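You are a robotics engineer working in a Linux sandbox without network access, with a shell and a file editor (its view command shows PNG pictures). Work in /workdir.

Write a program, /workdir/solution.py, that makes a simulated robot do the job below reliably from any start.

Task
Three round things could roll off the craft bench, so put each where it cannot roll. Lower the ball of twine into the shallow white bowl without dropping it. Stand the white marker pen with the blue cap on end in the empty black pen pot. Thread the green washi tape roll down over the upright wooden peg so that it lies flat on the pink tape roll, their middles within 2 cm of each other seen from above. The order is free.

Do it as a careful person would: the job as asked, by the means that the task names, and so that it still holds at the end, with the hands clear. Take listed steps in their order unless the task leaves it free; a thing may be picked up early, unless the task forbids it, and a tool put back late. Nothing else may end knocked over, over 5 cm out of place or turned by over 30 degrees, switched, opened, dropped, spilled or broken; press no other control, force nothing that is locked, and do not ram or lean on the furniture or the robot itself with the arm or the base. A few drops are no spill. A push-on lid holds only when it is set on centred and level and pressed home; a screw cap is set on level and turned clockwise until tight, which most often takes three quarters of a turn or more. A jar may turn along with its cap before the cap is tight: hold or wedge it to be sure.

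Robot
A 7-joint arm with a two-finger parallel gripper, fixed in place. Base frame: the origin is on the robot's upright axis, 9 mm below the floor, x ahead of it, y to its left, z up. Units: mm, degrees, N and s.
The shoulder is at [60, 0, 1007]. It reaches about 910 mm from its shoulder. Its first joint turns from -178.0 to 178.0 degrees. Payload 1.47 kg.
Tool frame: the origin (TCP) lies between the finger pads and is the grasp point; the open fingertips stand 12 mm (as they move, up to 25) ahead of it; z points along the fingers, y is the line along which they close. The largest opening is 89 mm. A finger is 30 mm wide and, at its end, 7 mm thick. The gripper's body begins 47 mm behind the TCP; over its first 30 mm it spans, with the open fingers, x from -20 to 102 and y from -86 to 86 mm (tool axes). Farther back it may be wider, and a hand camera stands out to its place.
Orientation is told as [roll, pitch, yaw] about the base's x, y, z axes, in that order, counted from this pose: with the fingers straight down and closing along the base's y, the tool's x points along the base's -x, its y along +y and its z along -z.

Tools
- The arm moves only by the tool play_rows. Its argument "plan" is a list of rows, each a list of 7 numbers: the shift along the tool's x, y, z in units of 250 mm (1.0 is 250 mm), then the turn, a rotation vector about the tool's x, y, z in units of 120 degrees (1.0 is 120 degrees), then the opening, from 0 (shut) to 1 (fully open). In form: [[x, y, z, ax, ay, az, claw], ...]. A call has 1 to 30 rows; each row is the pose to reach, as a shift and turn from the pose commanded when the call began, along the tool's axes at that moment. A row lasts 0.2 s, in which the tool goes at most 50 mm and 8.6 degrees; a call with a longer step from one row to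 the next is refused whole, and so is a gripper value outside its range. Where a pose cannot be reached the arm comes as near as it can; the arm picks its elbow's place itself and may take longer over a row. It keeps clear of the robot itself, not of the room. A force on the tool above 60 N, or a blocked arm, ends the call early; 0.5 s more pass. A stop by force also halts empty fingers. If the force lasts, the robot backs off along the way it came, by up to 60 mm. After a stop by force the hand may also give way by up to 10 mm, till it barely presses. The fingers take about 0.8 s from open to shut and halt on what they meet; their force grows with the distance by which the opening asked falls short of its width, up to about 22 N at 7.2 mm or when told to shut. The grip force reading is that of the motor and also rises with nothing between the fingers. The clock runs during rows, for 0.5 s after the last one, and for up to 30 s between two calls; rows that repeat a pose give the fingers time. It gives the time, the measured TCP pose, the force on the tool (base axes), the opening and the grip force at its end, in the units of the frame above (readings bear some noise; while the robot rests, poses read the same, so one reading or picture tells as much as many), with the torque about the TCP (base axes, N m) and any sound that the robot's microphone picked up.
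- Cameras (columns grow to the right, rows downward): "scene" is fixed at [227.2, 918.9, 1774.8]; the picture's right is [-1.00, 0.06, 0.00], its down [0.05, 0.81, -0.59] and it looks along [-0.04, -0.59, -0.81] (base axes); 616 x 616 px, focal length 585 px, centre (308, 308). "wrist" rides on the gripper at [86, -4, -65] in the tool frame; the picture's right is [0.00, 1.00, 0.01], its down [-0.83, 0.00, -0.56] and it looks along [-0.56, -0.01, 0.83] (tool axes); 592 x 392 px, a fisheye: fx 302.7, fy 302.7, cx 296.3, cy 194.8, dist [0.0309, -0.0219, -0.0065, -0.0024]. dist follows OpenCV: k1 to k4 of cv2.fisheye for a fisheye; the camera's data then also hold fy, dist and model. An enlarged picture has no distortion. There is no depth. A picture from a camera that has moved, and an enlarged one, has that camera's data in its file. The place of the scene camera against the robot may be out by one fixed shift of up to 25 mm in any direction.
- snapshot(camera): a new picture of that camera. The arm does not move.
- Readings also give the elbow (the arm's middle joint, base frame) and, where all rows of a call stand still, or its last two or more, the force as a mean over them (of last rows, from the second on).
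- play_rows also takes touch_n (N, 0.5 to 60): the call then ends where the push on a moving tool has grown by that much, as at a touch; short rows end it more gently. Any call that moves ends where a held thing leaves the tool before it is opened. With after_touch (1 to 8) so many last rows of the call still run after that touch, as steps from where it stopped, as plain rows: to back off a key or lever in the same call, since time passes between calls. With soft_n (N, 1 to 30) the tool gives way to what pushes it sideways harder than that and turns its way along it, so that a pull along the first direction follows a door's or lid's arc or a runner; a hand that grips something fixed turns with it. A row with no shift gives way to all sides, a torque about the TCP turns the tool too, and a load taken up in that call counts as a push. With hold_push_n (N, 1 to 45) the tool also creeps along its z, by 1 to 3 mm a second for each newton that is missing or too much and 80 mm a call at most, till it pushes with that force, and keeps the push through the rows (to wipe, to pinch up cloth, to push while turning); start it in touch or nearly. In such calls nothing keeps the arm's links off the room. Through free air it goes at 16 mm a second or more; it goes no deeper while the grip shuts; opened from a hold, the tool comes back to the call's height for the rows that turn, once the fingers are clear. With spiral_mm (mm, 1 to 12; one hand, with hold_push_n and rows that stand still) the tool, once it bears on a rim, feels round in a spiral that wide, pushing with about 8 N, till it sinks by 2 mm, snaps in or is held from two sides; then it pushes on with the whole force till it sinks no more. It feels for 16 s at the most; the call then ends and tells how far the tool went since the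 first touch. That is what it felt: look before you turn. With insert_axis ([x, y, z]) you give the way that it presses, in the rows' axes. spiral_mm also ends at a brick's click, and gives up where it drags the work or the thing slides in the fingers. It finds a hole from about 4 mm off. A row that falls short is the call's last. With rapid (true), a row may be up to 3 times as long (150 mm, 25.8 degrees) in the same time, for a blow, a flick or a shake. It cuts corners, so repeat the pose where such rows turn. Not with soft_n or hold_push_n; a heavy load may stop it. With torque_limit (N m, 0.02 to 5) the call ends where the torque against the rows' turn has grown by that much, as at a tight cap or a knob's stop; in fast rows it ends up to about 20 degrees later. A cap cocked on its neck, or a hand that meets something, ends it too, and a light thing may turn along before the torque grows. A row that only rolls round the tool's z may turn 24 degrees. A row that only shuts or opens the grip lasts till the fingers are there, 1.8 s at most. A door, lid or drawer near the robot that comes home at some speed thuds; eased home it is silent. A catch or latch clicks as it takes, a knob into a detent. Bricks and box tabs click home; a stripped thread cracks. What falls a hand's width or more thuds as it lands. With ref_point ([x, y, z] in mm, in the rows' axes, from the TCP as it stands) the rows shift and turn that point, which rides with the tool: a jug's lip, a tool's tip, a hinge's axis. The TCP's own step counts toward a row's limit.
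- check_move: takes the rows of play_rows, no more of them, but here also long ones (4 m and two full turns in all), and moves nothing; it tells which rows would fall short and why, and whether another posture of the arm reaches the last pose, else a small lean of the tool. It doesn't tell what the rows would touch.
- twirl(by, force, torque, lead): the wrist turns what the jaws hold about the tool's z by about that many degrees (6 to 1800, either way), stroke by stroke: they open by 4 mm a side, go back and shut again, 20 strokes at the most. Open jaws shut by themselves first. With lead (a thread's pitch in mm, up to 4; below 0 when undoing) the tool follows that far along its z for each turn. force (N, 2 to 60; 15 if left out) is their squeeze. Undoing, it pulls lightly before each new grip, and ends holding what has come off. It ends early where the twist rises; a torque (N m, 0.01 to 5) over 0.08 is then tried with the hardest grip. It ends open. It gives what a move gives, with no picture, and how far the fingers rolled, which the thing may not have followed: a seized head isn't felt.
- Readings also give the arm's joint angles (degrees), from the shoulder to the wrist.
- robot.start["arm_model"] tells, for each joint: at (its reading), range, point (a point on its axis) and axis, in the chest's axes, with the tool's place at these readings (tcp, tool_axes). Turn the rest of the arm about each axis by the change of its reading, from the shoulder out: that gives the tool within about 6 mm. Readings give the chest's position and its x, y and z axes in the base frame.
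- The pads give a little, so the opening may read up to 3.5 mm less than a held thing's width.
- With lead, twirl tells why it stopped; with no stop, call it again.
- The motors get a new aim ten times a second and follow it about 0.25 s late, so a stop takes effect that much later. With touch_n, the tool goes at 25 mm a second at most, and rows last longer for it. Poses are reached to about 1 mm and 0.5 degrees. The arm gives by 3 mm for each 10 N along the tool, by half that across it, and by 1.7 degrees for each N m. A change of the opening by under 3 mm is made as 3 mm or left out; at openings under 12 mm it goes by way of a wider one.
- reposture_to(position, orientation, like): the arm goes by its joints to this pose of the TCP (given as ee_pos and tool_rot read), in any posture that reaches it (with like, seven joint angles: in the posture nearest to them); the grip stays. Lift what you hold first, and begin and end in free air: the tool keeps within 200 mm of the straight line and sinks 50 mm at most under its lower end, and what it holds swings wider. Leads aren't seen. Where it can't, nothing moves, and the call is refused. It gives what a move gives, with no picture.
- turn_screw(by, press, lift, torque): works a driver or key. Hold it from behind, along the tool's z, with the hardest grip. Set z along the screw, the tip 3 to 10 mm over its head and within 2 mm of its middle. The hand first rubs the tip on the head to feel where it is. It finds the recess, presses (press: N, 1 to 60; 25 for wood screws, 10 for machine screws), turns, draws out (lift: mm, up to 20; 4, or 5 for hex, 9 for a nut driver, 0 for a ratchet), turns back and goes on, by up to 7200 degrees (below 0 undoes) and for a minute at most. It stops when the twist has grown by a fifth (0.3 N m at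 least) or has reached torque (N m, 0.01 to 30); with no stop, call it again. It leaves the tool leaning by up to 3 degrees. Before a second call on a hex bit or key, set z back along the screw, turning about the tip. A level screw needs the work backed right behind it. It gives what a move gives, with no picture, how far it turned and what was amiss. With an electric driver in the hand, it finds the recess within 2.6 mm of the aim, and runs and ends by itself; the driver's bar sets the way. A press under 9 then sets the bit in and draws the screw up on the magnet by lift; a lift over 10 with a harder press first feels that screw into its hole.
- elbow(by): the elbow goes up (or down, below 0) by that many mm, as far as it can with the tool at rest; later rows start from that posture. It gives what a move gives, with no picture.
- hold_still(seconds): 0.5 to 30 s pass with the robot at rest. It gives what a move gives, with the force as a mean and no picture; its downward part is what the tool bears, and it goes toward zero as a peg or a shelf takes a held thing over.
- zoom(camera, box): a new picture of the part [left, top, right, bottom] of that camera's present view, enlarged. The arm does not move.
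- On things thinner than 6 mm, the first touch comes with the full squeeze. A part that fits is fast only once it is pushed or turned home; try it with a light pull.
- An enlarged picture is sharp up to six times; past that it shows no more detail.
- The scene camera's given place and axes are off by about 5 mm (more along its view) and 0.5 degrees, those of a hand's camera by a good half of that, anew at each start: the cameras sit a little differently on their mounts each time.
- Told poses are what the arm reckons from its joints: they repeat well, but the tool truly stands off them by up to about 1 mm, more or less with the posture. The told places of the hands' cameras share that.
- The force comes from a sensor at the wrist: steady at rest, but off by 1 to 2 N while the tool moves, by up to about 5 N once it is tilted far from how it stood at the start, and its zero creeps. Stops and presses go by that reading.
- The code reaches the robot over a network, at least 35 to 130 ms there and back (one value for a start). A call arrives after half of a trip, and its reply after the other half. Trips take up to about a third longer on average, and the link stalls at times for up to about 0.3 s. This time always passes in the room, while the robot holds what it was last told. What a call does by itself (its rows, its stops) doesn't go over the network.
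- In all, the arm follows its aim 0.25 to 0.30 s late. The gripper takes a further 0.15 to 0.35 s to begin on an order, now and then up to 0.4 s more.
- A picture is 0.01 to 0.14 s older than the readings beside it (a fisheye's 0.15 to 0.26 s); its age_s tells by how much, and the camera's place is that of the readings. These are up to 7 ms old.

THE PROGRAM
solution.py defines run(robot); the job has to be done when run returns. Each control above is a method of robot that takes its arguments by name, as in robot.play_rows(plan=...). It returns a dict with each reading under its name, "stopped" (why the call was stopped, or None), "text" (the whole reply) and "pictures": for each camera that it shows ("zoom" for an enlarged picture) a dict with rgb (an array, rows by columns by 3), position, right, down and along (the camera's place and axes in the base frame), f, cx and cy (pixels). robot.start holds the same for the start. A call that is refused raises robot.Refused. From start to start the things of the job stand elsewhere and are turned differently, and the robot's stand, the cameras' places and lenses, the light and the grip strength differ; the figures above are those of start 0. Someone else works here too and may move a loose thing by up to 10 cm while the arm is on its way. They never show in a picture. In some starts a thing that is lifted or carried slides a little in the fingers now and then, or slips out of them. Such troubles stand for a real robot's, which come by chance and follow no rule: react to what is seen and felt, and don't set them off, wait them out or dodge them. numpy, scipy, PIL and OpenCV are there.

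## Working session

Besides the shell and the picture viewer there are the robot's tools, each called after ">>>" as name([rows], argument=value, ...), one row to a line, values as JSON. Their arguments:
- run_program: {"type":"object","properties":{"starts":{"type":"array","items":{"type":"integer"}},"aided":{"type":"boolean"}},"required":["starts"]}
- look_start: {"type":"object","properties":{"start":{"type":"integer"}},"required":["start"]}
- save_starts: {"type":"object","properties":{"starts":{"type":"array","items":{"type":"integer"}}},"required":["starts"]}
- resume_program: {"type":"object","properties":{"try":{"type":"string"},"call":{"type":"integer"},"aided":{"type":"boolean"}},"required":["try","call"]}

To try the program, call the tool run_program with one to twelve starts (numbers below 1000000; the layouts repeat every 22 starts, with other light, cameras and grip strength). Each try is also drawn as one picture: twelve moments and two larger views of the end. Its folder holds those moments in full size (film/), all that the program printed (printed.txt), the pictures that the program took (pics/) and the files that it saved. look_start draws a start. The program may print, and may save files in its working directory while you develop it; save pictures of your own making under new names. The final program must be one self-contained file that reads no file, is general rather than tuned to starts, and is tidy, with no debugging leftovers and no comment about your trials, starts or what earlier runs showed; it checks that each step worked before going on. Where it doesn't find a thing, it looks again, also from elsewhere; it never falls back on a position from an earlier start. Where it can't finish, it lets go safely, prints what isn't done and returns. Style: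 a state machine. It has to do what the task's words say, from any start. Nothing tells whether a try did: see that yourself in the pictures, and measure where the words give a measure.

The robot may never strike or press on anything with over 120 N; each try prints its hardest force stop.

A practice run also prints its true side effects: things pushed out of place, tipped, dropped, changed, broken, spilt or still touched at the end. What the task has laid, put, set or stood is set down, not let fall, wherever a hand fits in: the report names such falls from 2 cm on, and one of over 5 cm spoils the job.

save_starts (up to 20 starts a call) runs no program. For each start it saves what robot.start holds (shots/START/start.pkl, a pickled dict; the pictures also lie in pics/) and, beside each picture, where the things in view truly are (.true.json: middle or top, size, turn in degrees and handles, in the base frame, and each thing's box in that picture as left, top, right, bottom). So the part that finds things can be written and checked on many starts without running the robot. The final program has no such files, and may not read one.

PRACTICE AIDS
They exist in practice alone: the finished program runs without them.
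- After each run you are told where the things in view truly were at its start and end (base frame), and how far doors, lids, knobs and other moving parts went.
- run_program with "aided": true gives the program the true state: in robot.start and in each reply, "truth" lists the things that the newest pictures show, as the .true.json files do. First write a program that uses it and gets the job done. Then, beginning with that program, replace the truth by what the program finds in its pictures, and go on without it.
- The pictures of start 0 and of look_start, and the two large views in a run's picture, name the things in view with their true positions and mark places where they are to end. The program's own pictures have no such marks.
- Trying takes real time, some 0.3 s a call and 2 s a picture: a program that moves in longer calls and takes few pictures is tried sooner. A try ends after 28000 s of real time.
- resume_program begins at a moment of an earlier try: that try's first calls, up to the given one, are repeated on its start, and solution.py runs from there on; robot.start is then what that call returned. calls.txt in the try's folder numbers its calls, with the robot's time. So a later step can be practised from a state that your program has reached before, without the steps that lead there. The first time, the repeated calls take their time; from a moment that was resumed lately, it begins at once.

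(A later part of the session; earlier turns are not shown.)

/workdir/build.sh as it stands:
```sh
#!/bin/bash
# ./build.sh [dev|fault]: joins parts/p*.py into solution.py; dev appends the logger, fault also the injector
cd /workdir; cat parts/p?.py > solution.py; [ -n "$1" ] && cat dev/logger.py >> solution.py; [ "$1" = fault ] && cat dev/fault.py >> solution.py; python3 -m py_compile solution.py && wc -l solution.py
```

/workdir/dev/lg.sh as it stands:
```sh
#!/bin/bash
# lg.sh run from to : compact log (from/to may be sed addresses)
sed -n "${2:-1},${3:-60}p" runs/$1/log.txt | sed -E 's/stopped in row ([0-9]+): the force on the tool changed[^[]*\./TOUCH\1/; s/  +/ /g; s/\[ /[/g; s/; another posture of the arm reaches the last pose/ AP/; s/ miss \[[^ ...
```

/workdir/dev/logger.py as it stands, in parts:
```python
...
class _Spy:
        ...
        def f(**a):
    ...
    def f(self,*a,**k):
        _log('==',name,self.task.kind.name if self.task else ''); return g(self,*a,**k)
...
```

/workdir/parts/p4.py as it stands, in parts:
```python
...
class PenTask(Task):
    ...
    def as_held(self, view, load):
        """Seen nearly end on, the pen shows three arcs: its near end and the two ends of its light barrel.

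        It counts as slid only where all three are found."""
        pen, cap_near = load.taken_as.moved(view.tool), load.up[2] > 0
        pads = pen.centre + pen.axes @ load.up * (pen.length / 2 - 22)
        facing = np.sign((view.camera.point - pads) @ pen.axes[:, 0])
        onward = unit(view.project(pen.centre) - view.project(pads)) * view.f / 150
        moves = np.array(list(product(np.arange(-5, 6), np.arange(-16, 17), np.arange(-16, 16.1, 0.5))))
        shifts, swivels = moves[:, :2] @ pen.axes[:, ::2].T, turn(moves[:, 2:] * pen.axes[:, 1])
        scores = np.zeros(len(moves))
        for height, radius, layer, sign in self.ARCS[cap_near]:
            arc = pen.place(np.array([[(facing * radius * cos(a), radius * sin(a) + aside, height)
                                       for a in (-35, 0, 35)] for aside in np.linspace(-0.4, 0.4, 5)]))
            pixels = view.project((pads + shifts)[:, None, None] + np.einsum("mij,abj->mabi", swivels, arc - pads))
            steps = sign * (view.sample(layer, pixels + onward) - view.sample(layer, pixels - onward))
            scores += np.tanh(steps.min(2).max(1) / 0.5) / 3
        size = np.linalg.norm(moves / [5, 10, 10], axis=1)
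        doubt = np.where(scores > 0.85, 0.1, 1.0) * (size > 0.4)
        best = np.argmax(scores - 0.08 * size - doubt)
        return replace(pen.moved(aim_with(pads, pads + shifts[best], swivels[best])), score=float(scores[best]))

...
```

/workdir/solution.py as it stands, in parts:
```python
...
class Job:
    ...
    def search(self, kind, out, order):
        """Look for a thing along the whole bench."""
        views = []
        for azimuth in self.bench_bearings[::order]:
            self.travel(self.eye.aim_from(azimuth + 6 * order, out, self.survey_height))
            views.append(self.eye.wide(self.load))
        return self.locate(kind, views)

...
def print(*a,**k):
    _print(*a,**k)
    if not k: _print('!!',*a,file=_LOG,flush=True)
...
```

```bash
cd /workdir && sed -i 's|moves / \[5, 10, 10\]|moves / [8, 14, 10]|' parts/p4.py && ./build.sh dev; n=$(grep -n "== take ball" runs/028_start2012/log.txt | head -1 | cut -d: -f1); W=150 dev/lg.sh 028_start2012 $((n-8)) $((n+50)) | grep -v "route\|repo " | head -44; grep "locate white bowl" runs/028_start2012/log.txt
```

```text
1617 solution.py
== approach ball of twine
 plan_grasp Grasp(twist=-20, tilt=3, cost=0.3333333333333333, final=True)
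31 play 4 t41 [377.7 250.3 940.1] F [0.2 0.2 0.2] op 89.0 q [37 -22 1 150 0 33 0] 
 fit look_again ball of twine c[472.9 207.3 763.7] ax[0 0 100] r36.5 l70.0 s1.00 d [0.2 0.4 0. ] tool [-3. -0.3 79.9]
== take ball of twine
36 play 3 t45 [472.3 207.3 843.6] F [0.2 0.3 0.2] op 89.0 q [28 7 -1 131 -1 38 21] 
37 play 18 t50 [472.6 207.8 780.2] F [0.1 0.1 0.2] op 89.0 q [28 15 -1 133 -1 28 21] 
 fit look_again ball of twine c[473.6 207.4 763.6] ax[0 0 100] r36.5 l70.0 s0.99 d [0.7 0.1 -0.1] tool [0.5 0.4 16.7]
39 play 5 t51 [472.6 207.6 774.4] F [0.3 0.1 0.6] op 89.0 q [28 16 -1 133 -1 27 21] 
40 play 4 t53 [472.6 207.5 774.5] F [0.2 0.2 0.7] op 67.8 q [28 16 -1 133 -1 27 21] 
41 play 6 t55 [472.2 207.3 806.2] F [-0.1 0.2 -1.3] op 67.8 q [28 11 -1 132 -1 32 21] 
== carry ball of twine
 fit look_at_load ball of twine c[473.4 207.2 795. ] ax[0 0 100] r36.5 l70.0 s0.99 d [0.5 0.1 -0.3] tool [0.9 0.1 11.3]
 HELD ball of twine [0.5 -0.1 0.3] 0.99 
43 play 4 t58 [473. 207.3 845.6] F [0. 0.2 -1. ] op 67.8 q [27 7 0 131 -1 39 21] 
 fit look_at_load ball of twine c[533.2 129.9 822.5] ax[0 0 100] r36.5 l70.0 s1.00 d [0.5 0.3 -0.2] tool [1. 0. 11.2]
 HELD ball of twine [0.5 -0.2 0.2] 1.00 
 fit look_again white bowl c[572.2 140.5 745.7] ax[0 0 100] r49.2 l34.6 s0.91 d [-0.1 0.1 0.1] tool [37.6 -0. 89.8]
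== set_down ball of twine
49 play 5 t62 [571.1 139.8 823.5] F [0. 0. -1.1] op 67.8 q [15 20 0 116 0 40 0] 
 fit look_at_load ball of twine c[571.9 140.3 812.7] ax[0 0 100] r36.5 l70.0 s0.99 d [0.5 0.2 -0.2] tool [0.9 0.1 11.1]
 HELD ball of twine [0.5 -0.1 0.2] 0.99 
 fit holder_shows white bowl c[572.2 140.6 745.7] ax[0 0 100] r49.2 l34.6 s1.00 d [-0.1 0.1 0. ] tool [-1.9 -0.3 78. ]
51 play 12 t65 [571.2 140.2 792.2] F [-0.1 0.2 -1.1] op 67.8 q [15 24 0 117 0 36 0] 
52 play 26 t69 [571.7 140.6 781.1] F [-0.1 0.2 0.8] op 67.8 q [15 25 0 117 0 34 0] stopped in row 16: the force on the tool changed by as much as was 
53 play 4 t70 [570.3 139.8 781.1] F [0.3 0. 0.3] op 78.4 q [15 25 0 117 0 34 0] 
54 play 7 t73 [570.3 139.7 835. ] F [0.2 0. 0.4] op 78.4 q [15 19 0 116 0 41 0] 
== check ball of twine
55 play 4 t74 [570.7 139.7 875.1] F [0. 0. 0.2] op 78.4 q [15 15 0 114 0 47 0] 
 share tan 0.92
 fit result white bowl c[568.2 140.2 745.8] ax[0 0 100] r49.2 l34.6 s0.98 d [-4. -0.4 0.1] tool [-26.4 90.6 227.3]
 result ball of twine c[572.2 140.5 769.4] ax[0 0 100] r36.5 l70.0 s0.99
== choose ball of twine
== find green tape roll
    locate white bowl white bowl c[572.  140.5 746.3] ax[  0   0 100] r49.4 l34.8 s0.99
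    locate white bowl white bowl c[572.3 140.5 745.6] ax[  0   0 100] r49.2 l34.6 s1.00
```

>>> run_program(starts=[2012], aided=true)

```text
start 2012: the program ran to its end; ended at 208 s after 161 calls; force stops 0; side effects: none; picture: runs/029_start2012/film.png
truly, at the start (base frame, mm): ball of twine middle [474.0, 208.0, 762.0], turned 124.0 degrees; bead dish middle [574.0, 141.0, 746.0], turned -90.0 degrees; marker pen middle [211.0, 486.0, 738.0], turned 172.0 degrees; pen pot middle [274.0, 678.0, 778.0], turned 169.0 degrees; washi tape roll middle [313.0, 416.0, 736.0], turned -4.0 degrees; washi tape roll middle [385.0, 503.0, 747.0], turned 84.0 degrees
truly, at the end (base frame, mm): ball of twine middle [571.0, 137.0, 769.0], turned 131.0 degrees; bead dish middle [572.0, 138.0, 746.0], turned -92.0 degrees; marker pen middle [270.0, 686.0, 800.0], turned 76.0 degrees; pen pot middle [274.0, 678.0, 778.0], turned 169.0 degrees; washi tape roll middle [382.0, 506.0, 761.0], turned -35.0 degrees; washi tape roll middle [385.0, 503.0, 747.0], turned 84.0 degrees; red blending brush middle [693.0, 169.0, 766.0], turned -58.0 degrees; end of the washi roll middle [635.0, 316.0, 736.0], turned -50.0 degrees; washi tape roll middle [642.0, 339.0, 736.0], turned -50.0 degrees; green card middle [828.0, 155.0, 729.0], turned -53.0 degrees; blue blending brush middle [748.0, 309.0, 766.0], turned -37.0 degrees; green blending brush middle [811.0, 262.0, 766.0], turned -64.0 degrees; folded card front middle [925.0, 40.0, 756.0], turned to 31.0 degrees (shut 0.0, open 180.0)
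truly, parts that move: folded card front turns from 0 (shut) to 180 (open) degrees: 31 at the start, 31 to 31 on the way, 31 at the end; blue ink pad lid turns from 0 (shut) to 178 (open) degrees: -0 at the start, -0 to -0 on the way, -0 at the end; red ink pad lid turns from 0 (shut) to 178 (open) degrees: -0 at the start, -0 to -0 on the way, -0 at the end; die press crank turns from 0 (shut) to 360 (open) degrees: 0 at the start, 0 to 0 on the way, 0 at the end; tape runner roller turns from 0 (shut) to 360 (open) degrees: -0 at the start, -0 to -0 on the way, -0 at the end
ball of twine: in its place
green tape roll: in its place
marker pen: in its place
```

```bash
cd /workdir && n=$(grep -n "== take ball" runs/029_start2012/log.txt | head -1 | cut -d: -f1); sed -n "$n,$((n+42))p" runs/029_start2012/log.txt | grep "ball\[\|bowl\[\|==\|stopped" | sed -E 's/stopped in row ([0-9]+): the force on the tool changed[^[]*\./TOUCH\1/; s/  +/ /g; s/ q \[[^]]*\]//' | cut -c1-200; python3 - <<'E'
import cv2,numpy as np,glob
fs=sorted(glob.glob('/workdir/runs/029_start2012/pics/*zoom.png'))
im=cv2.imread('/workdir/runs/029_start2012/fits.png'); cv2.imwrite('/workdir/view/f.png',im[:540])
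E
```

```text
== take ball of twine
41 play 6 t54 [473.4 207.4 805.4] F [ 0.2 0. -1. ] op 67.8 ball[474 207 794 0]tool[-0. 0.5 11.4]
== carry ball of twine
43 play 4 t56 [473.5 207.8 845.6] F [ 0.4 0.2 -1.2] op 67.8 ball[474 208 834 0]tool[-0.1 -0.1 11.6]
44 repo like0 t57 [533.1 129.1 833.7] miss [ 0.2 -0.9 0.1] F [-0.1 0.4 -0.6] op 67.8 ball[534 129 822 0]tool[ 0.2 0.4 11.7]
== set_down ball of twine
49 play 5 t60 [571.1 139.9 823.3] F [ 0.1 0.2 -1.1] op 67.8 ball[572 140 812 0]tool[ 0.3 0.2 11.3]
51 play 12 t63 [571. 140.4 791.7] F [-0.1 0.3 -0.6] op 67.8 ball[572 140 780 0]tool[ 0.2 0.7 11.7]
52 play 25 t67 [570.9 140.7 780.4] F [0.2 0. 0.5] op 67.8 stopped in row 15: the force on the tool changed by as much as was asked; the commanded pose now lies on the row's line, as far along as the t
53 play 4 t68 [570.9 140.2 780.5] F [0. 0.1 0.3] op 78.4 ball[571 137 769 0]tool[-1.4 3.2 11.4] bowl[572 138 746 0]tool[-1.4 2.5 34.5]
== check ball of twine
```

View /workdir/runs/029_start2012/film.png

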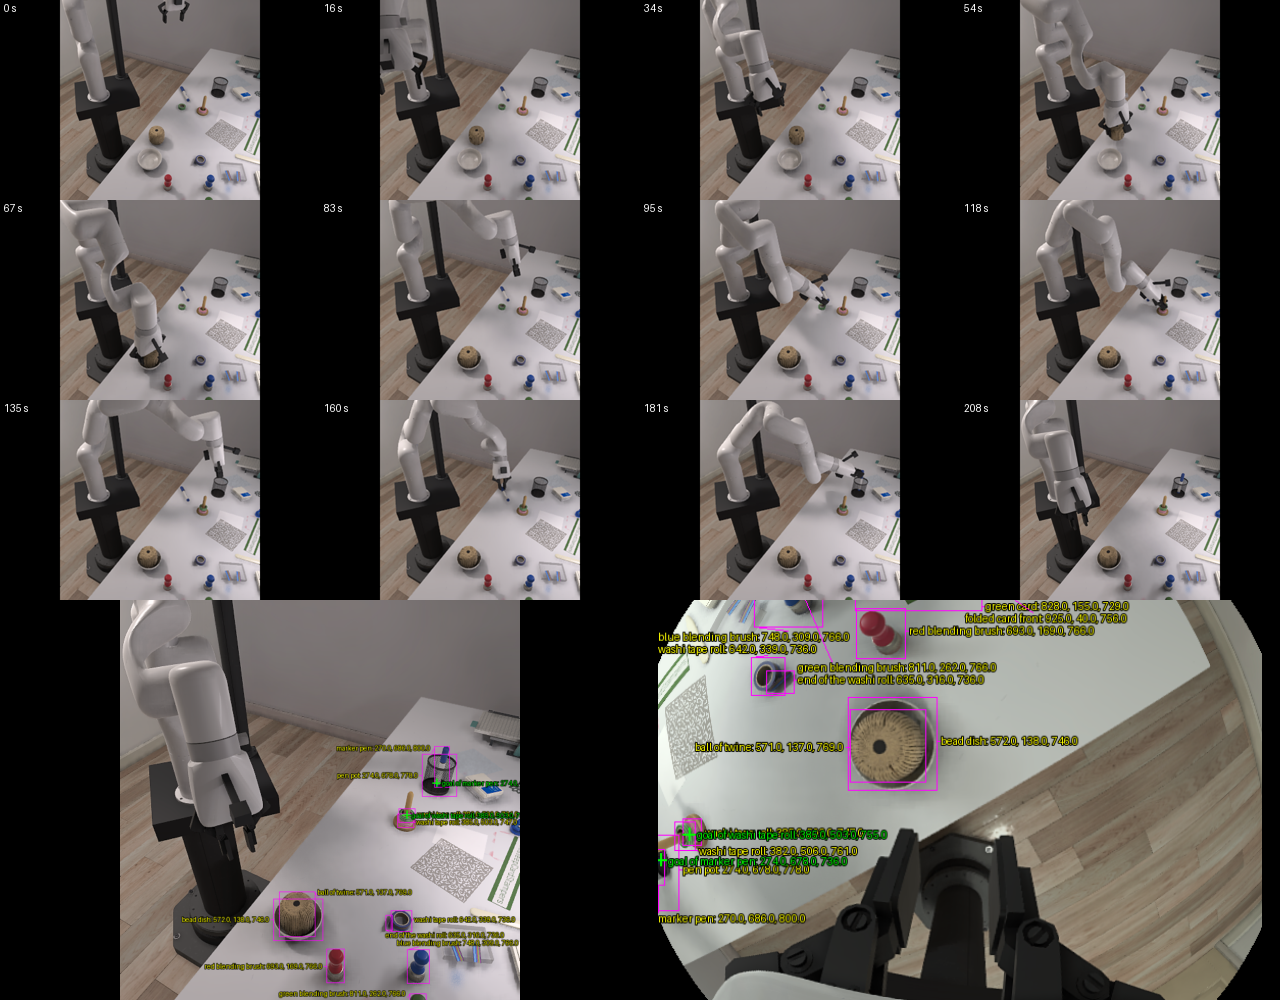

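```bash
cd /workdir && mkdir -p dev/v4 && cp parts/*.py dev/v4/ && ./build.sh && awk '{ if (length>120) print FILENAME": "FNR" "length }' solution.py; python3 - <<'E'
import ast,re,collections
s=open('/workdir/solution.py').read(); t=ast.parse(s)
names=set()
for n in ast.walk(t):
    if isinstance(n,(ast.FunctionDef,ast.ClassDef)): names.add(n.name)
    elif isinstance(n,ast.alias): names.add((n.asname or n.name).split('.')[0])
    elif isinstance(n,ast.Name) and isinstance(n.ctx,ast.Store): names.add(n.id)
    elif isinstance(n,ast.Attribute) and isinstance(n.ctx,ast.Store): names.add(n.attr)
    elif isinstance(n,ast.arg): names.add(n.arg)
c=collections.Counter(re.findall(r'\w+',s))
print('once:',[n for n in names if c[n]<2])
print([l for l in s.split('\n') if re.search(r'open\(|pickle|truth|debug|TODO|imwrite|trial|practice',l)])
print(re.findall(r'\n{4,}',s), [i for i,l in enumerate(s.split('\n')) if l!=l.rstrip()], repr(s[-60:]))
E
grep -n "#" solution.py | grep -v "# ----" | cut -c1-150
```

```text
1532 solution.py
once: ['survey', 'set_down', 'finish', 'choose', 'check', 'set_aside', 'review', 'approach', 'carry', 'recover']
[]
[] [] '   return State.DONE\n\n\ndef run(robot):\n    Job(robot).run()\n'
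292:    sign: int = 1               # -1 where the colour lies outside the border
293:    cut_at: float = np.inf      # the height at which the piece runs on with no edge
300:    radius: float               # a usual size, from which the search spreads
303:    rings: tuple = ()           # circles by which it is spotted: (radius, height, colour layer)
304:    stretch: float = 0.01       # how freely the length varies against the radius
625:    STRETCHED = 42.0        # the elbow's angle from which the arm has no reach to spare
626:    LEVER = 300.0           # the shift that weighs as much as a turn of one radian
905:    final: bool = True      # false where it only serves to move the thing to a freer spot
912:    taken_as: Solid         # in tool axes, with its own y along the fingers' line
913:    solid: Solid            # the same, as last seen
914:    up: np.ndarray          # what is to point up in the holder, in the solid's own axes
915:    offers_left: int = 3    # how often it may still be brought to its holder in this grip
930:    spare = 24.0                    # how much wider than the thing the fingers open to take it
931:    hover = 45.0                    # how far over the grasp the hand has its last free look
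932:    stand_off = (100, 0, 10)        # from how far back, aside and up the holder is seen past the load
933:    slide = (6, 1, 6, 0, 0, 0, 0)   # how the load may shift in the fingers
934:    least_gap = 0.0                 # between the hand and the holder, with the thing on its seat
935:    play = 1.5                      # how far off the holder's middle the thing may be lowered
936:    leeway = 12.0                   # how far from its expected height the seat may be felt
1007:    # With the cap or the other end nearest the camera: each arc's height, radius, colour layer and its step.
1117:LOADED_SWING = 38.0     # the most that a joint turns in one move while the hand carries something
1136:        self.used = Counter()       # how often each way of turning the hand has been tried
```

>>> run_program(starts=[440000,451001,462002,473003,484004,495005,506006,517007,528008,539009,550010])

```text
start 440000: the program ran to its end; ended at 246 s after 185 calls; force stops 0; side effects: none; picture: runs/030_start440000/film.png
truly, at the start (base frame, mm): ball of twine middle [441.0, 136.0, 883.0], turned -29.0 degrees; bead dish middle [579.0, 25.0, 865.0], turned -130.0 degrees; marker pen middle [322.0, 389.0, 856.0], turned 76.0 degrees; pen pot middle [142.0, 738.0, 900.0], turned 123.0 degrees; washi tape roll middle [567.0, 248.0, 854.0], turned -116.0 degrees; washi tape roll middle [351.0, 541.0, 866.0], turned 3.0 degrees
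truly, at the end (base frame, mm): ball of twine middle [577.0, 25.0, 890.0], turned 2.0 degrees; bead dish middle [579.0, 25.0, 865.0], turned -130.0 degrees; marker pen middle [140.0, 738.0, 925.0], turned 49.0 degrees; pen pot middle [142.0, 738.0, 900.0], turned 123.0 degrees; washi tape roll middle [349.0, 539.0, 882.0], turned -20.0 degrees; washi tape roll middle [351.0, 541.0, 866.0], turned 3.0 degrees; red blending brush middle [736.0, 172.0, 888.0], turned -60.0 degrees; blue blending brush middle [666.0, 237.0, 888.0], turned 6.0 degrees; folded card front middle [913.0, -17.0, 877.0], turned to 31.0 degrees (shut 0.0, open 180.0)
truly, parts that move: folded card front turns from 0 (shut) to 180 (open) degrees: 31 at the start, 31 to 31 on the way, 31 at the end; blue ink pad lid turns from 0 (shut) to 178 (open) degrees: -0 at the start, -0 to -0 on the way, -0 at the end; red ink pad lid turns from 0 (shut) to 178 (open) degrees: -0 at the start, -0 to -0 on the way, -0 at the end
APPROACH: the ball of twine is no longer where it was
ball of twine: in its place
green tape roll: in its place
marker pen: in its place

start 451001: the program ran to its end; ended at 228 s after 168 calls; force stops 0; side effects: none; picture: runs/030_start451001/film.png
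truly, at the start (base frame, mm): ball of twine middle [530.0, 197.0, 870.0], turned -28.0 degrees; bead dish middle [679.0, 132.0, 853.0], turned 48.0 degrees; marker pen middle [215.0, 518.0, 844.0], turned 76.0 degrees; pen pot middle [170.0, 697.0, 885.0], turned 54.0 degrees; washi tape roll middle [461.0, 464.0, 843.0], turned 11.0 degrees; washi tape roll middle [388.0, 571.0, 856.0], turned -121.0 degrees
truly, at the end (base frame, mm): ball of twine middle [676.0, 134.0, 877.0], turned -69.0 degrees; bead dish middle [678.0, 133.0, 853.0], turned 48.0 degrees; marker pen middle [168.0, 697.0, 908.0], turned 82.0 degrees; pen pot middle [170.0, 697.0, 885.0], turned 54.0 degrees; washi tape roll middle [385.0, 569.0, 872.0], turned 82.0 degrees; washi tape roll middle [388.0, 571.0, 856.0], turned -121.0 degrees; red blending brush middle [821.0, 284.0, 877.0], turned -97.0 degrees; blue blending brush middle [770.0, 359.0, 877.0], turned -53.0 degrees; green card middle [912.0, 221.0, 835.0], turned -49.0 degrees; green blending brush middle [865.0, 327.0, 877.0], turned -60.0 degrees; end of the washi roll middle [678.0, 388.0, 843.0], turned -46.0 degrees; washi tape roll middle [684.0, 416.0, 843.0], turned -46.0 degrees; folded card front middle [1033.0, 96.0, 865.0], turned to 31.0 degrees (shut 0.0, open 180.0)
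truly, parts that move: folded card front turns from 0 (shut) to 180 (open) degrees: 31 at the start, 31 to 31 on the way, 31 at the end; blue ink pad lid turns from 0 (shut) to 178 (open) degrees: -0 at the start, -0 to -0 on the way, -0 at the end; red ink pad lid turns from 0 (shut) to 178 (open) degrees: -0 at the start, -0 to -0 on the way, -0 at the end
ball of twine: in its place
green tape roll: in its place
marker pen: in its place

start 462002: the program ran to its end; ended at 249 s after 183 calls; force stops 0; side effects: none; picture: runs/030_start462002/film.png
truly, at the start (base frame, mm): ball of twine middle [517.0, 143.0, 855.0], turned -179.0 degrees; bead dish middle [698.0, 43.0, 838.0], turned -59.0 degrees; marker pen middle [343.0, 315.0, 830.0], turned -12.0 degrees; pen pot middle [111.0, 696.0, 872.0], turned -74.0 degrees; washi tape roll middle [468.0, 411.0, 828.0], turned -74.0 degrees; washi tape roll middle [426.0, 533.0, 840.0], turned 80.0 degrees
truly, at the end (base frame, mm): ball of twine middle [696.0, 44.0, 862.0], turned 174.0 degrees; bead dish middle [698.0, 44.0, 838.0], turned -59.0 degrees; marker pen middle [108.0, 701.0, 896.0], turned 60.0 degrees; pen pot middle [111.0, 696.0, 872.0], turned -74.0 degrees; washi tape roll middle [422.0, 535.0, 856.0], turned -34.0 degrees; washi tape roll middle [426.0, 533.0, 840.0], turned 80.0 degrees; red blending brush middle [765.0, 195.0, 861.0], turned -28.0 degrees; green card middle [912.0, 157.0, 820.0], turned -52.0 degrees; blue blending brush middle [758.0, 316.0, 861.0], turned -82.0 degrees; green blending brush middle [885.0, 255.0, 861.0], turned -93.0 degrees; end of the washi roll middle [692.0, 334.0, 828.0], turned -49.0 degrees
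truly, parts that move: folded card front turns from 0 (shut) to 180 (open) degrees: 31 at the start, 31 to 31 on the way, 31 at the end; blue ink pad lid turns from 0 (shut) to 178 (open) degrees: -0 at the start, -0 to -0 on the way, -0 at the end; red ink pad lid turns from 0 (shut) to 178 (open) degrees: -0 at the start, -0 to -0 on the way, -0 at the end
APPROACH: the ball of twine is no longer where it was
ball of twine: in its place
green tape roll: in its place
marker pen: in its place

start 473003: the program ran to its end; ended at 214 s after 168 calls; force stops 0; side effects: none; picture: runs/030_start473003/film.png
truly, at the start (base frame, mm): ball of twine middle [484.0, 316.0, 842.0], turned 149.0 degrees; bead dish middle [592.0, 170.0, 826.0], turned 37.0 degrees; marker pen middle [436.0, 399.0, 818.0], turned 27.0 degrees; pen pot middle [28.0, 750.0, 862.0], turned -103.0 degrees; washi tape roll middle [303.0, 432.0, 816.0], turned 25.0 degrees; washi tape roll middle [304.0, 589.0, 829.0], turned -29.0 degrees
truly, at the end (base frame, mm): ball of twine middle [589.0, 170.0, 849.0], turned 130.0 degrees; bead dish middle [591.0, 170.0, 826.0], turned 36.0 degrees; marker pen middle [25.0, 750.0, 887.0], turned 97.0 degrees; pen pot middle [28.0, 750.0, 862.0], turned -103.0 degrees; washi tape roll middle [299.0, 585.0, 844.0], turned 62.0 degrees; washi tape roll middle [304.0, 589.0, 829.0], turned -29.0 degrees; red blending brush middle [706.0, 246.0, 849.0], turned 11.0 degrees; blue blending brush middle [650.0, 339.0, 849.0], turned -24.0 degrees; green blending brush middle [776.0, 349.0, 849.0], turned -38.0 degrees; end of the washi roll middle [603.0, 414.0, 816.0], turned -44.0 degrees; green card middle [833.0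, 257.0, 809.0], turned -47.0 degrees; washi tape roll middle [608.0, 441.0, 816.0], turned -44.0 degrees
truly, parts that move: folded card front turns from 0 (shut) to 180 (open) degrees: 31 at the start, 31 to 31 on the way, 31 at the end; blue ink pad lid turns from 0 (shut) to 178 (open) degrees: -0 at the start, -0 to -0 on the way, -0 at the end; red ink pad lid turns from 0 (shut) to 178 (open) degrees: -0 at the start, -0 to -0 on the way, -0 at the end
ball of twine: in its place
green tape roll: in its place
marker pen: in its place

start 484004: the program ran to its end; ended at 231 s after 169 calls; force stops 0; side effects: none; picture: runs/030_start484004/film.png
truly, at the start (base frame, mm): ball of twine middle [517.0, 424.0, 853.0], turned -147.0 degrees; bead dish middle [631.0, 279.0, 837.0], turned 111.0 degrees; marker pen middle [315.0, 398.0, 829.0], turned 37.0 degrees; pen pot middle [145.0, 614.0, 873.0], turned 89.0 degrees; washi tape roll middle [249.0, 471.0, 827.0], turned 74.0 degrees; washi tape roll middle [314.0, 575.0, 839.0], turned -113.0 degrees; end of the washi roll middle [613.0, 425.0, 827.0], turned -41.0 degrees; blue blending brush middle [684.0, 389.0, 860.0], turned -19.0 degrees; washi tape roll middle [616.0, 453.0, 827.0], turned -41.0 degrees; red blending brush middle [743.0, 278.0, 860.0], turned -54.0 degrees
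truly, at the end (base frame, mm): ball of twine middle [630.0, 278.0, 860.0], turned -164.0 degrees; bead dish middle [631.0, 278.0, 837.0], turned 111.0 degrees; marker pen middle [145.0, 622.0, 898.0], turned 56.0 degrees; pen pot middle [145.0, 614.0, 873.0], turned 89.0 degrees; washi tape roll middle [308.0, 575.0, 855.0], turned 72.0 degrees; washi tape roll middle [314.0, 575.0, 839.0], turned -113.0 degrees; red blending brush middle [743.0, 278.0, 860.0], turned -54.0 degrees; blue blending brush middle [684.0, 389.0, 860.0], turned -19.0 degrees; end of the washi roll middle [613.0, 425.0, 827.0], turned -41.0 degrees; green blending brush middle [813.0, 364.0, 860.0], turned 12.0 degrees; green card middle [856.0, 277.0, 819.0], turned -44.0 degrees; washi tape roll middle [616.0, 453.0, 827.0], turned -41.0 degrees; washi tape strip middle [731.0, 483.0, 838.0], turned -46.0 degrees; washi tape strip middle [766.0, 507.0, 838.0], turned -64.0 degrees; acrylic stamping block middle [736.0, 518.0, 828.0], turned -55.0 degrees; folded card front middle [985.0, 164.0, 849.0], turned to 31.0 degrees (shut 0.0, open 180.0)
truly, parts that move: folded card front turns from 0 (shut) to 180 (open) degrees: 31 at the start, 31 to 31 on the way, 31 at the end; blue ink pad lid turns from 0 (shut) to 178 (open) degrees: -0 at the start, -0 to -0 on the way, -0 at the end; red ink pad lid turns from 0 (shut) to 178 (open) degrees: -0 at the start, -0 to -0 on the way, -0 at the end
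ball of twine: in its place
green tape roll: in its place
marker pen: in its place

start 495005: the program ran to its end; ended at 198 s after 159 calls; force stops 0; side effects: none; picture: runs/030_start495005/film.png
truly, at the start (base frame, mm): ball of twine middle [476.0, 245.0, 750.0], turned 38.0 degrees; bead dish middle [620.0, 129.0, 736.0], turned -144.0 degrees; marker pen middle [333.0, 367.0, 729.0], turned 2.0 degrees; pen pot middle [8.0, 688.0, 767.0], turned 151.0 degrees; washi tape roll middle [473.0, 367.0, 727.0], turned -51.0 degrees; washi tape roll middle [313.0, 561.0, 738.0], turned -51.0 degrees; tape peg stand middle [312.0, 563.0, 778.0], turned -47.0 degrees
truly, at the end (base frame, mm): ball of twine middle [619.0, 129.0, 756.0], turned 21.0 degrees; bead dish middle [619.0, 129.0, 736.0], turned -144.0 degrees; marker pen middle [4.0, 689.0, 788.0], turned 99.0 degrees; pen pot middle [8.0, 688.0, 767.0], turned 151.0 degrees; washi tape roll middle [312.0, 563.0, 752.0], turned -27.0 degrees; washi tape roll middle [313.0, 562.0, 738.0], turned -51.0 degrees; red blending brush middle [666.0, 293.0, 757.0], turned -21.0 degrees; blue blending brush middle [637.0, 354.0, 757.0], turned -70.0 degrees; green card middle [810.0, 287.0, 720.0], turned -44.0 degrees; folded card front middle [921.0, 167.0, 746.0], turned to 31.0 degrees (shut 0.0, open 180.0); folded card middle [921.0, 160.0, 720.0], turned -96.0 degrees; end of the washi roll middle [595.0, 415.0, 727.0], turned -41.0 degrees
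truly, parts that move: folded card front turns from 0 (shut) to 180 (open) degrees: 31 at the start, 31 to 31 on the way, 31 at the end; blue ink pad lid turns from 0 (shut) to 178 (open) degrees: -0 at the start, -0 to -0 on the way, -0 at the end; red ink pad lid turns from 0 (shut) to 178 (open) degrees: -0 at the start, -0 to -0 on the way, -0 at the end; die press crank turns from 0 (shut) to 360 (open) degrees: 0 at the start, 0 to 0 on the way, 0 at the end; die press cover plate turns from 0 (shut) to 112 (open) degrees: -0 at the start, -0 to -0 on the way, -0 at the end; die press carriage slides from 0 (shut) to 241 (open) mm: 0 at the start, 0 to 0 on the way, 0 at the end
ball of twine: in its place
green tape roll: in its place
marker pen: in its place

start 506006: the program ran to its end; ended at 218 s after 168 calls; force stops 0; side effects: none; picture: runs/030_start506006/film.png
truly, at the start (base frame, mm): ball of twine middle [476.0, 325.0, 865.0], turned -36.0 degrees; bead dish middle [525.0, 204.0, 849.0], turned 164.0 degrees; marker pen middle [236.0, 555.0, 841.0], turned -17.0 degrees; pen pot middle [57.0, 743.0, 884.0], turned -91.0 degrees; washi tape roll middle [408.0, 510.0, 839.0], turned -160.0 degrees; washi tape roll middle [324.0, 608.0, 851.0], turned -2.0 degrees
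truly, at the end (base frame, mm): ball of twine middle [523.0, 202.0, 872.0], turned -70.0 degrees; bead dish middle [524.0, 203.0, 849.0], turned 164.0 degrees; marker pen middle [57.0, 745.0, 908.0], turned 56.0 degrees; pen pot middle [57.0, 743.0, 884.0], turned -91.0 degrees; washi tape roll middle [321.0, 612.0, 867.0], turned -119.0 degrees; washi tape roll middle [324.0, 608.0, 851.0], turned -2.0 degrees; blue blending brush middle [710.0, 377.0, 873.0], turned -31.0 degrees; end of the washi roll middle [633.0, 453.0, 839.0], turned -39.0 degrees
truly, parts that move: blue ink pad lid turns from 0 (shut) to 178 (open) degrees: -0 at the start, -0 to -0 on the way, -0 at the end; red ink pad lid turns from 0 (shut) to 178 (open) degrees: -0 at the start, -0 to -0 on the way, -0 at the end
ball of twine: in its place
green tape roll: in its place
marker pen: in its place

start 517007: the program ran to its end; ended at 231 s after 185 calls; force stops 0; side effects: none; picture: runs/030_start517007/film.png
truly, at the start (base frame, mm): ball of twine middle [446.0, 257.0, 769.0], turned -23.0 degrees; bead dish middle [684.0, 15.0, 755.0], turned 163.0 degrees; marker pen middle [372.0, 337.0, 748.0], turned -152.0 degrees; pen pot middle [146.0, 606.0, 787.0], turned 60.0 degrees; washi tape roll middle [300.0, 407.0, 746.0], turned -180.0 degrees; washi tape roll middle [392.0, 523.0, 757.0], turned -142.0 degrees; tape peg stand middle [396.0, 527.0, 795.0], turned -42.0 degrees
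truly, at the end (base frame, mm): ball of twine middle [682.0, 14.0, 776.0], turned -55.0 degrees; bead dish middle [681.0, 13.0, 755.0], turned 162.0 degrees; marker pen middle [145.0, 606.0, 810.0], turned 29.0 degrees; pen pot middle [146.0, 606.0, 787.0], turned 60.0 degrees; washi tape roll middle [395.0, 528.0, 771.0], turned -122.0 degrees; washi tape roll middle [392.0, 523.0, 757.0], turned -142.0 degrees; red blending brush middle [724.0, 198.0, 776.0], turned -37.0 degrees; blue blending brush middle [670.0, 275.0, 776.0], turned -58.0 degrees; green card middle [853.0, 179.0, 739.0], turned -52.0 degrees; folded card front middle [952.0, 63.0, 765.0], turned to 31.0 degrees (shut 0.0, open 180.0); green blending brush middle [728.0, 300.0, 776.0], turned -35.0 degrees; folded card middle [957.0, 58.0, 739.0], turned -47.0 degrees
truly, parts that move: folded card front turns from 0 (shut) to 180 (open) degrees: 31 at the start, 31 to 31 on the way, 31 at the end; blue ink pad lid turns from 0 (shut) to 178 (open) degrees: -0 at the start, -0 to -0 on the way, -0 at the end; red ink pad lid turns from 0 (shut) to 178 (open) degrees: -0 at the start, -0 to -0 on the way, -0 at the end
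APPROACH: the marker pen is no longer where it was
ball of twine: in its place
green tape roll: in its place
marker pen: in its place

start 528008: the program ran to its end; ended at 246 s after 191 calls; force stops 0; side effects: none; picture: runs/030_start528008/film.png
truly, at the start (base frame, mm): ball of twine middle [415.0, 342.0, 881.0], turned 69.0 degrees; bead dish middle [489.0, 113.0, 864.0], turned -118.0 degrees; marker pen middle [330.0, 297.0, 854.0], turned -44.0 degrees; pen pot middle [230.0, 414.0, 897.0], turned 50.0 degrees; washi tape roll middle [498.0, 372.0, 853.0], turned 34.0 degrees; washi tape roll middle [308.0, 557.0, 867.0], turned 176.0 degrees; tape peg stand middle [309.0, 553.0, 915.0], turned -38.0 degrees
truly, at the end (base frame, mm): ball of twine middle [485.0, 113.0, 888.0], turned 32.0 degrees; bead dish middle [487.0, 113.0, 864.0], turned -119.0 degrees; marker pen middle [230.0, 414.0, 921.0], turned 42.0 degrees; pen pot middle [230.0, 414.0, 897.0], turned 50.0 degrees; washi tape roll middle [309.0, 552.0, 883.0], turned 74.0 degrees; washi tape roll middle [308.0, 557.0, 867.0], turned 176.0 degrees; blue blending brush middle [682.0, 266.0, 887.0], turned -76.0 degrees; red blending brush middle [745.0, 196.0, 887.0], turned 11.0 degrees; end of the washi roll middle [623.0, 367.0, 853.0], turned -44.0 degrees
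truly, parts that move: blue ink pad lid turns from 0 (shut) to 178 (open) degrees: -0 at the start, -0 to -0 on the way, -0 at the end; red ink pad lid turns from 0 (shut) to 178 (open) degrees: -0 at the start, -0 to -0 on the way, -0 at the end
APPROACH: the ball of twine is no longer where it was
ball of twine: in its place
green tape roll: in its place
marker pen: in its place

start 539009: the program ran to its end; ended at 221 s after 161 calls; force stops 0; side effects: none; picture: runs/030_start539009/film.png
truly, at the start (base frame, mm): ball of twine middle [545.0, 154.0, 779.0], turned 164.0 degrees; bead dish middle [726.0, -61.0, 764.0], turned -61.0 degrees; marker pen middle [510.0, 302.0, 756.0], turned 48.0 degrees; pen pot middle [223.0, 794.0, 794.0], turned 5.0 degrees; washi tape roll middle [564.0, 426.0, 755.0], turned 62.0 degrees; washi tape roll middle [442.0, 513.0, 767.0], turned -31.0 degrees; tape peg stand middle [445.0, 514.0, 809.0], turned -31.0 degrees
truly, at the end (base frame, mm): ball of twine middle [725.0, -60.0, 786.0], turned 142.0 degrees; bead dish middle [726.0, -61.0, 764.0], turned -62.0 degrees; marker pen middle [222.0, 795.0, 816.0], turned 43.0 degrees; pen pot middle [223.0, 794.0, 794.0], turned 5.0 degrees; washi tape roll middle [446.0, 514.0, 782.0], turned 45.0 degrees; washi tape roll middle [442.0, 513.0, 767.0], turned -31.0 degrees; folded card front middle [960.0, 32.0, 775.0], turned to 31.0 degrees (shut 0.0, open 180.0); folded card middle [959.0, 25.0, 748.0], turned -96.0 degrees
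truly, parts that move: folded card front turns from 0 (shut) to 180 (open) degrees: 31 at the start, 31 to 31 on the way, 31 at the end; blue ink pad lid turns from 0 (shut) to 178 (open) degrees: -0 at the start, -0 to -0 on the way, -0 at the end; red ink pad lid turns from 0 (shut) to 178 (open) degrees: -0 at the start, -0 to -0 on the way, -0 at the end; tape runner roller turns from 0 (shut) to 360 (open) degrees: -0 at the start, -0 to -0 on the way, -0 at the end; tape runner cover turns from 0 (shut) to 150 (open) degrees: 0 at the start, 0 to 0 on the way, 0 at the end
ball of twine: in its place
green tape roll: in its place
marker pen: in its place

start 550010: the program ran to its end; ended at 208 s after 162 calls; force stops 0; side effects: none; picture: runs/030_start550010/film.png
truly, at the start (base frame, mm): ball of twine middle [474.0, 208.0, 762.0], turned 124.0 degrees; bead dish middle [574.0, 141.0, 746.0], turned -90.0 degrees; marker pen middle [211.0, 486.0, 738.0], turned 172.0 degrees; pen pot middle [274.0, 678.0, 778.0], turned 169.0 degrees; washi tape roll middle [312.0, 416.0, 736.0], turned -4.0 degrees; washi tape roll middle [385.0, 503.0, 747.0], turned 84.0 degrees
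truly, at the end (base frame, mm): ball of twine middle [572.0, 141.0, 769.0], turned 162.0 degrees; bead dish middle [573.0, 141.0, 746.0], turned -91.0 degrees; marker pen middle [266.0, 685.0, 800.0], turned 77.0 degrees; pen pot middle [274.0, 678.0, 778.0], turned 169.0 degrees; washi tape roll middle [381.0, 506.0, 761.0], turned -35.0 degrees; washi tape roll middle [385.0, 503.0, 747.0], turned 84.0 degrees; red blending brush middle [693.0, 170.0, 766.0], turned -58.0 degrees; end of the washi roll middle [635.0, 316.0, 736.0], turned -50.0 degrees; washi tape roll middle [642.0, 340.0, 736.0], turned -50.0 degrees; green card middle [828.0, 156.0, 729.0], turned -53.0 degrees; blue blending brush middle [748.0, 309.0, 766.0], turned -37.0 degrees; green blending brush middle [811.0, 262.0, 766.0], turned -64.0 degrees; folded card front middle [925.0, 40.0, 756.0], turned to 31.0 degrees (shut 0.0, open 180.0)
truly, parts that move: folded card front turns from 0 (shut) to 180 (open) degrees: 31 at the start, 31 to 31 on the way, 31 at the end; blue ink pad lid turns from 0 (shut) to 178 (open) degrees: -0 at the start, -0 to -0 on the way, -0 at the end; red ink pad lid turns from 0 (shut) to 178 (open) degrees: -0 at the start, -0 to -0 on the way, -0 at the end; die press crank turns from 0 (shut) to 360 (open) degrees: 0 at the start, 0 to 0 on the way, 0 at the end; tape runner roller turns from 0 (shut) to 360 (open) degrees: -0 at the start, -0 to -0 on the way, -0 at the end
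ball of twine: in its place
green tape roll: in its place
marker pen: in its place
```

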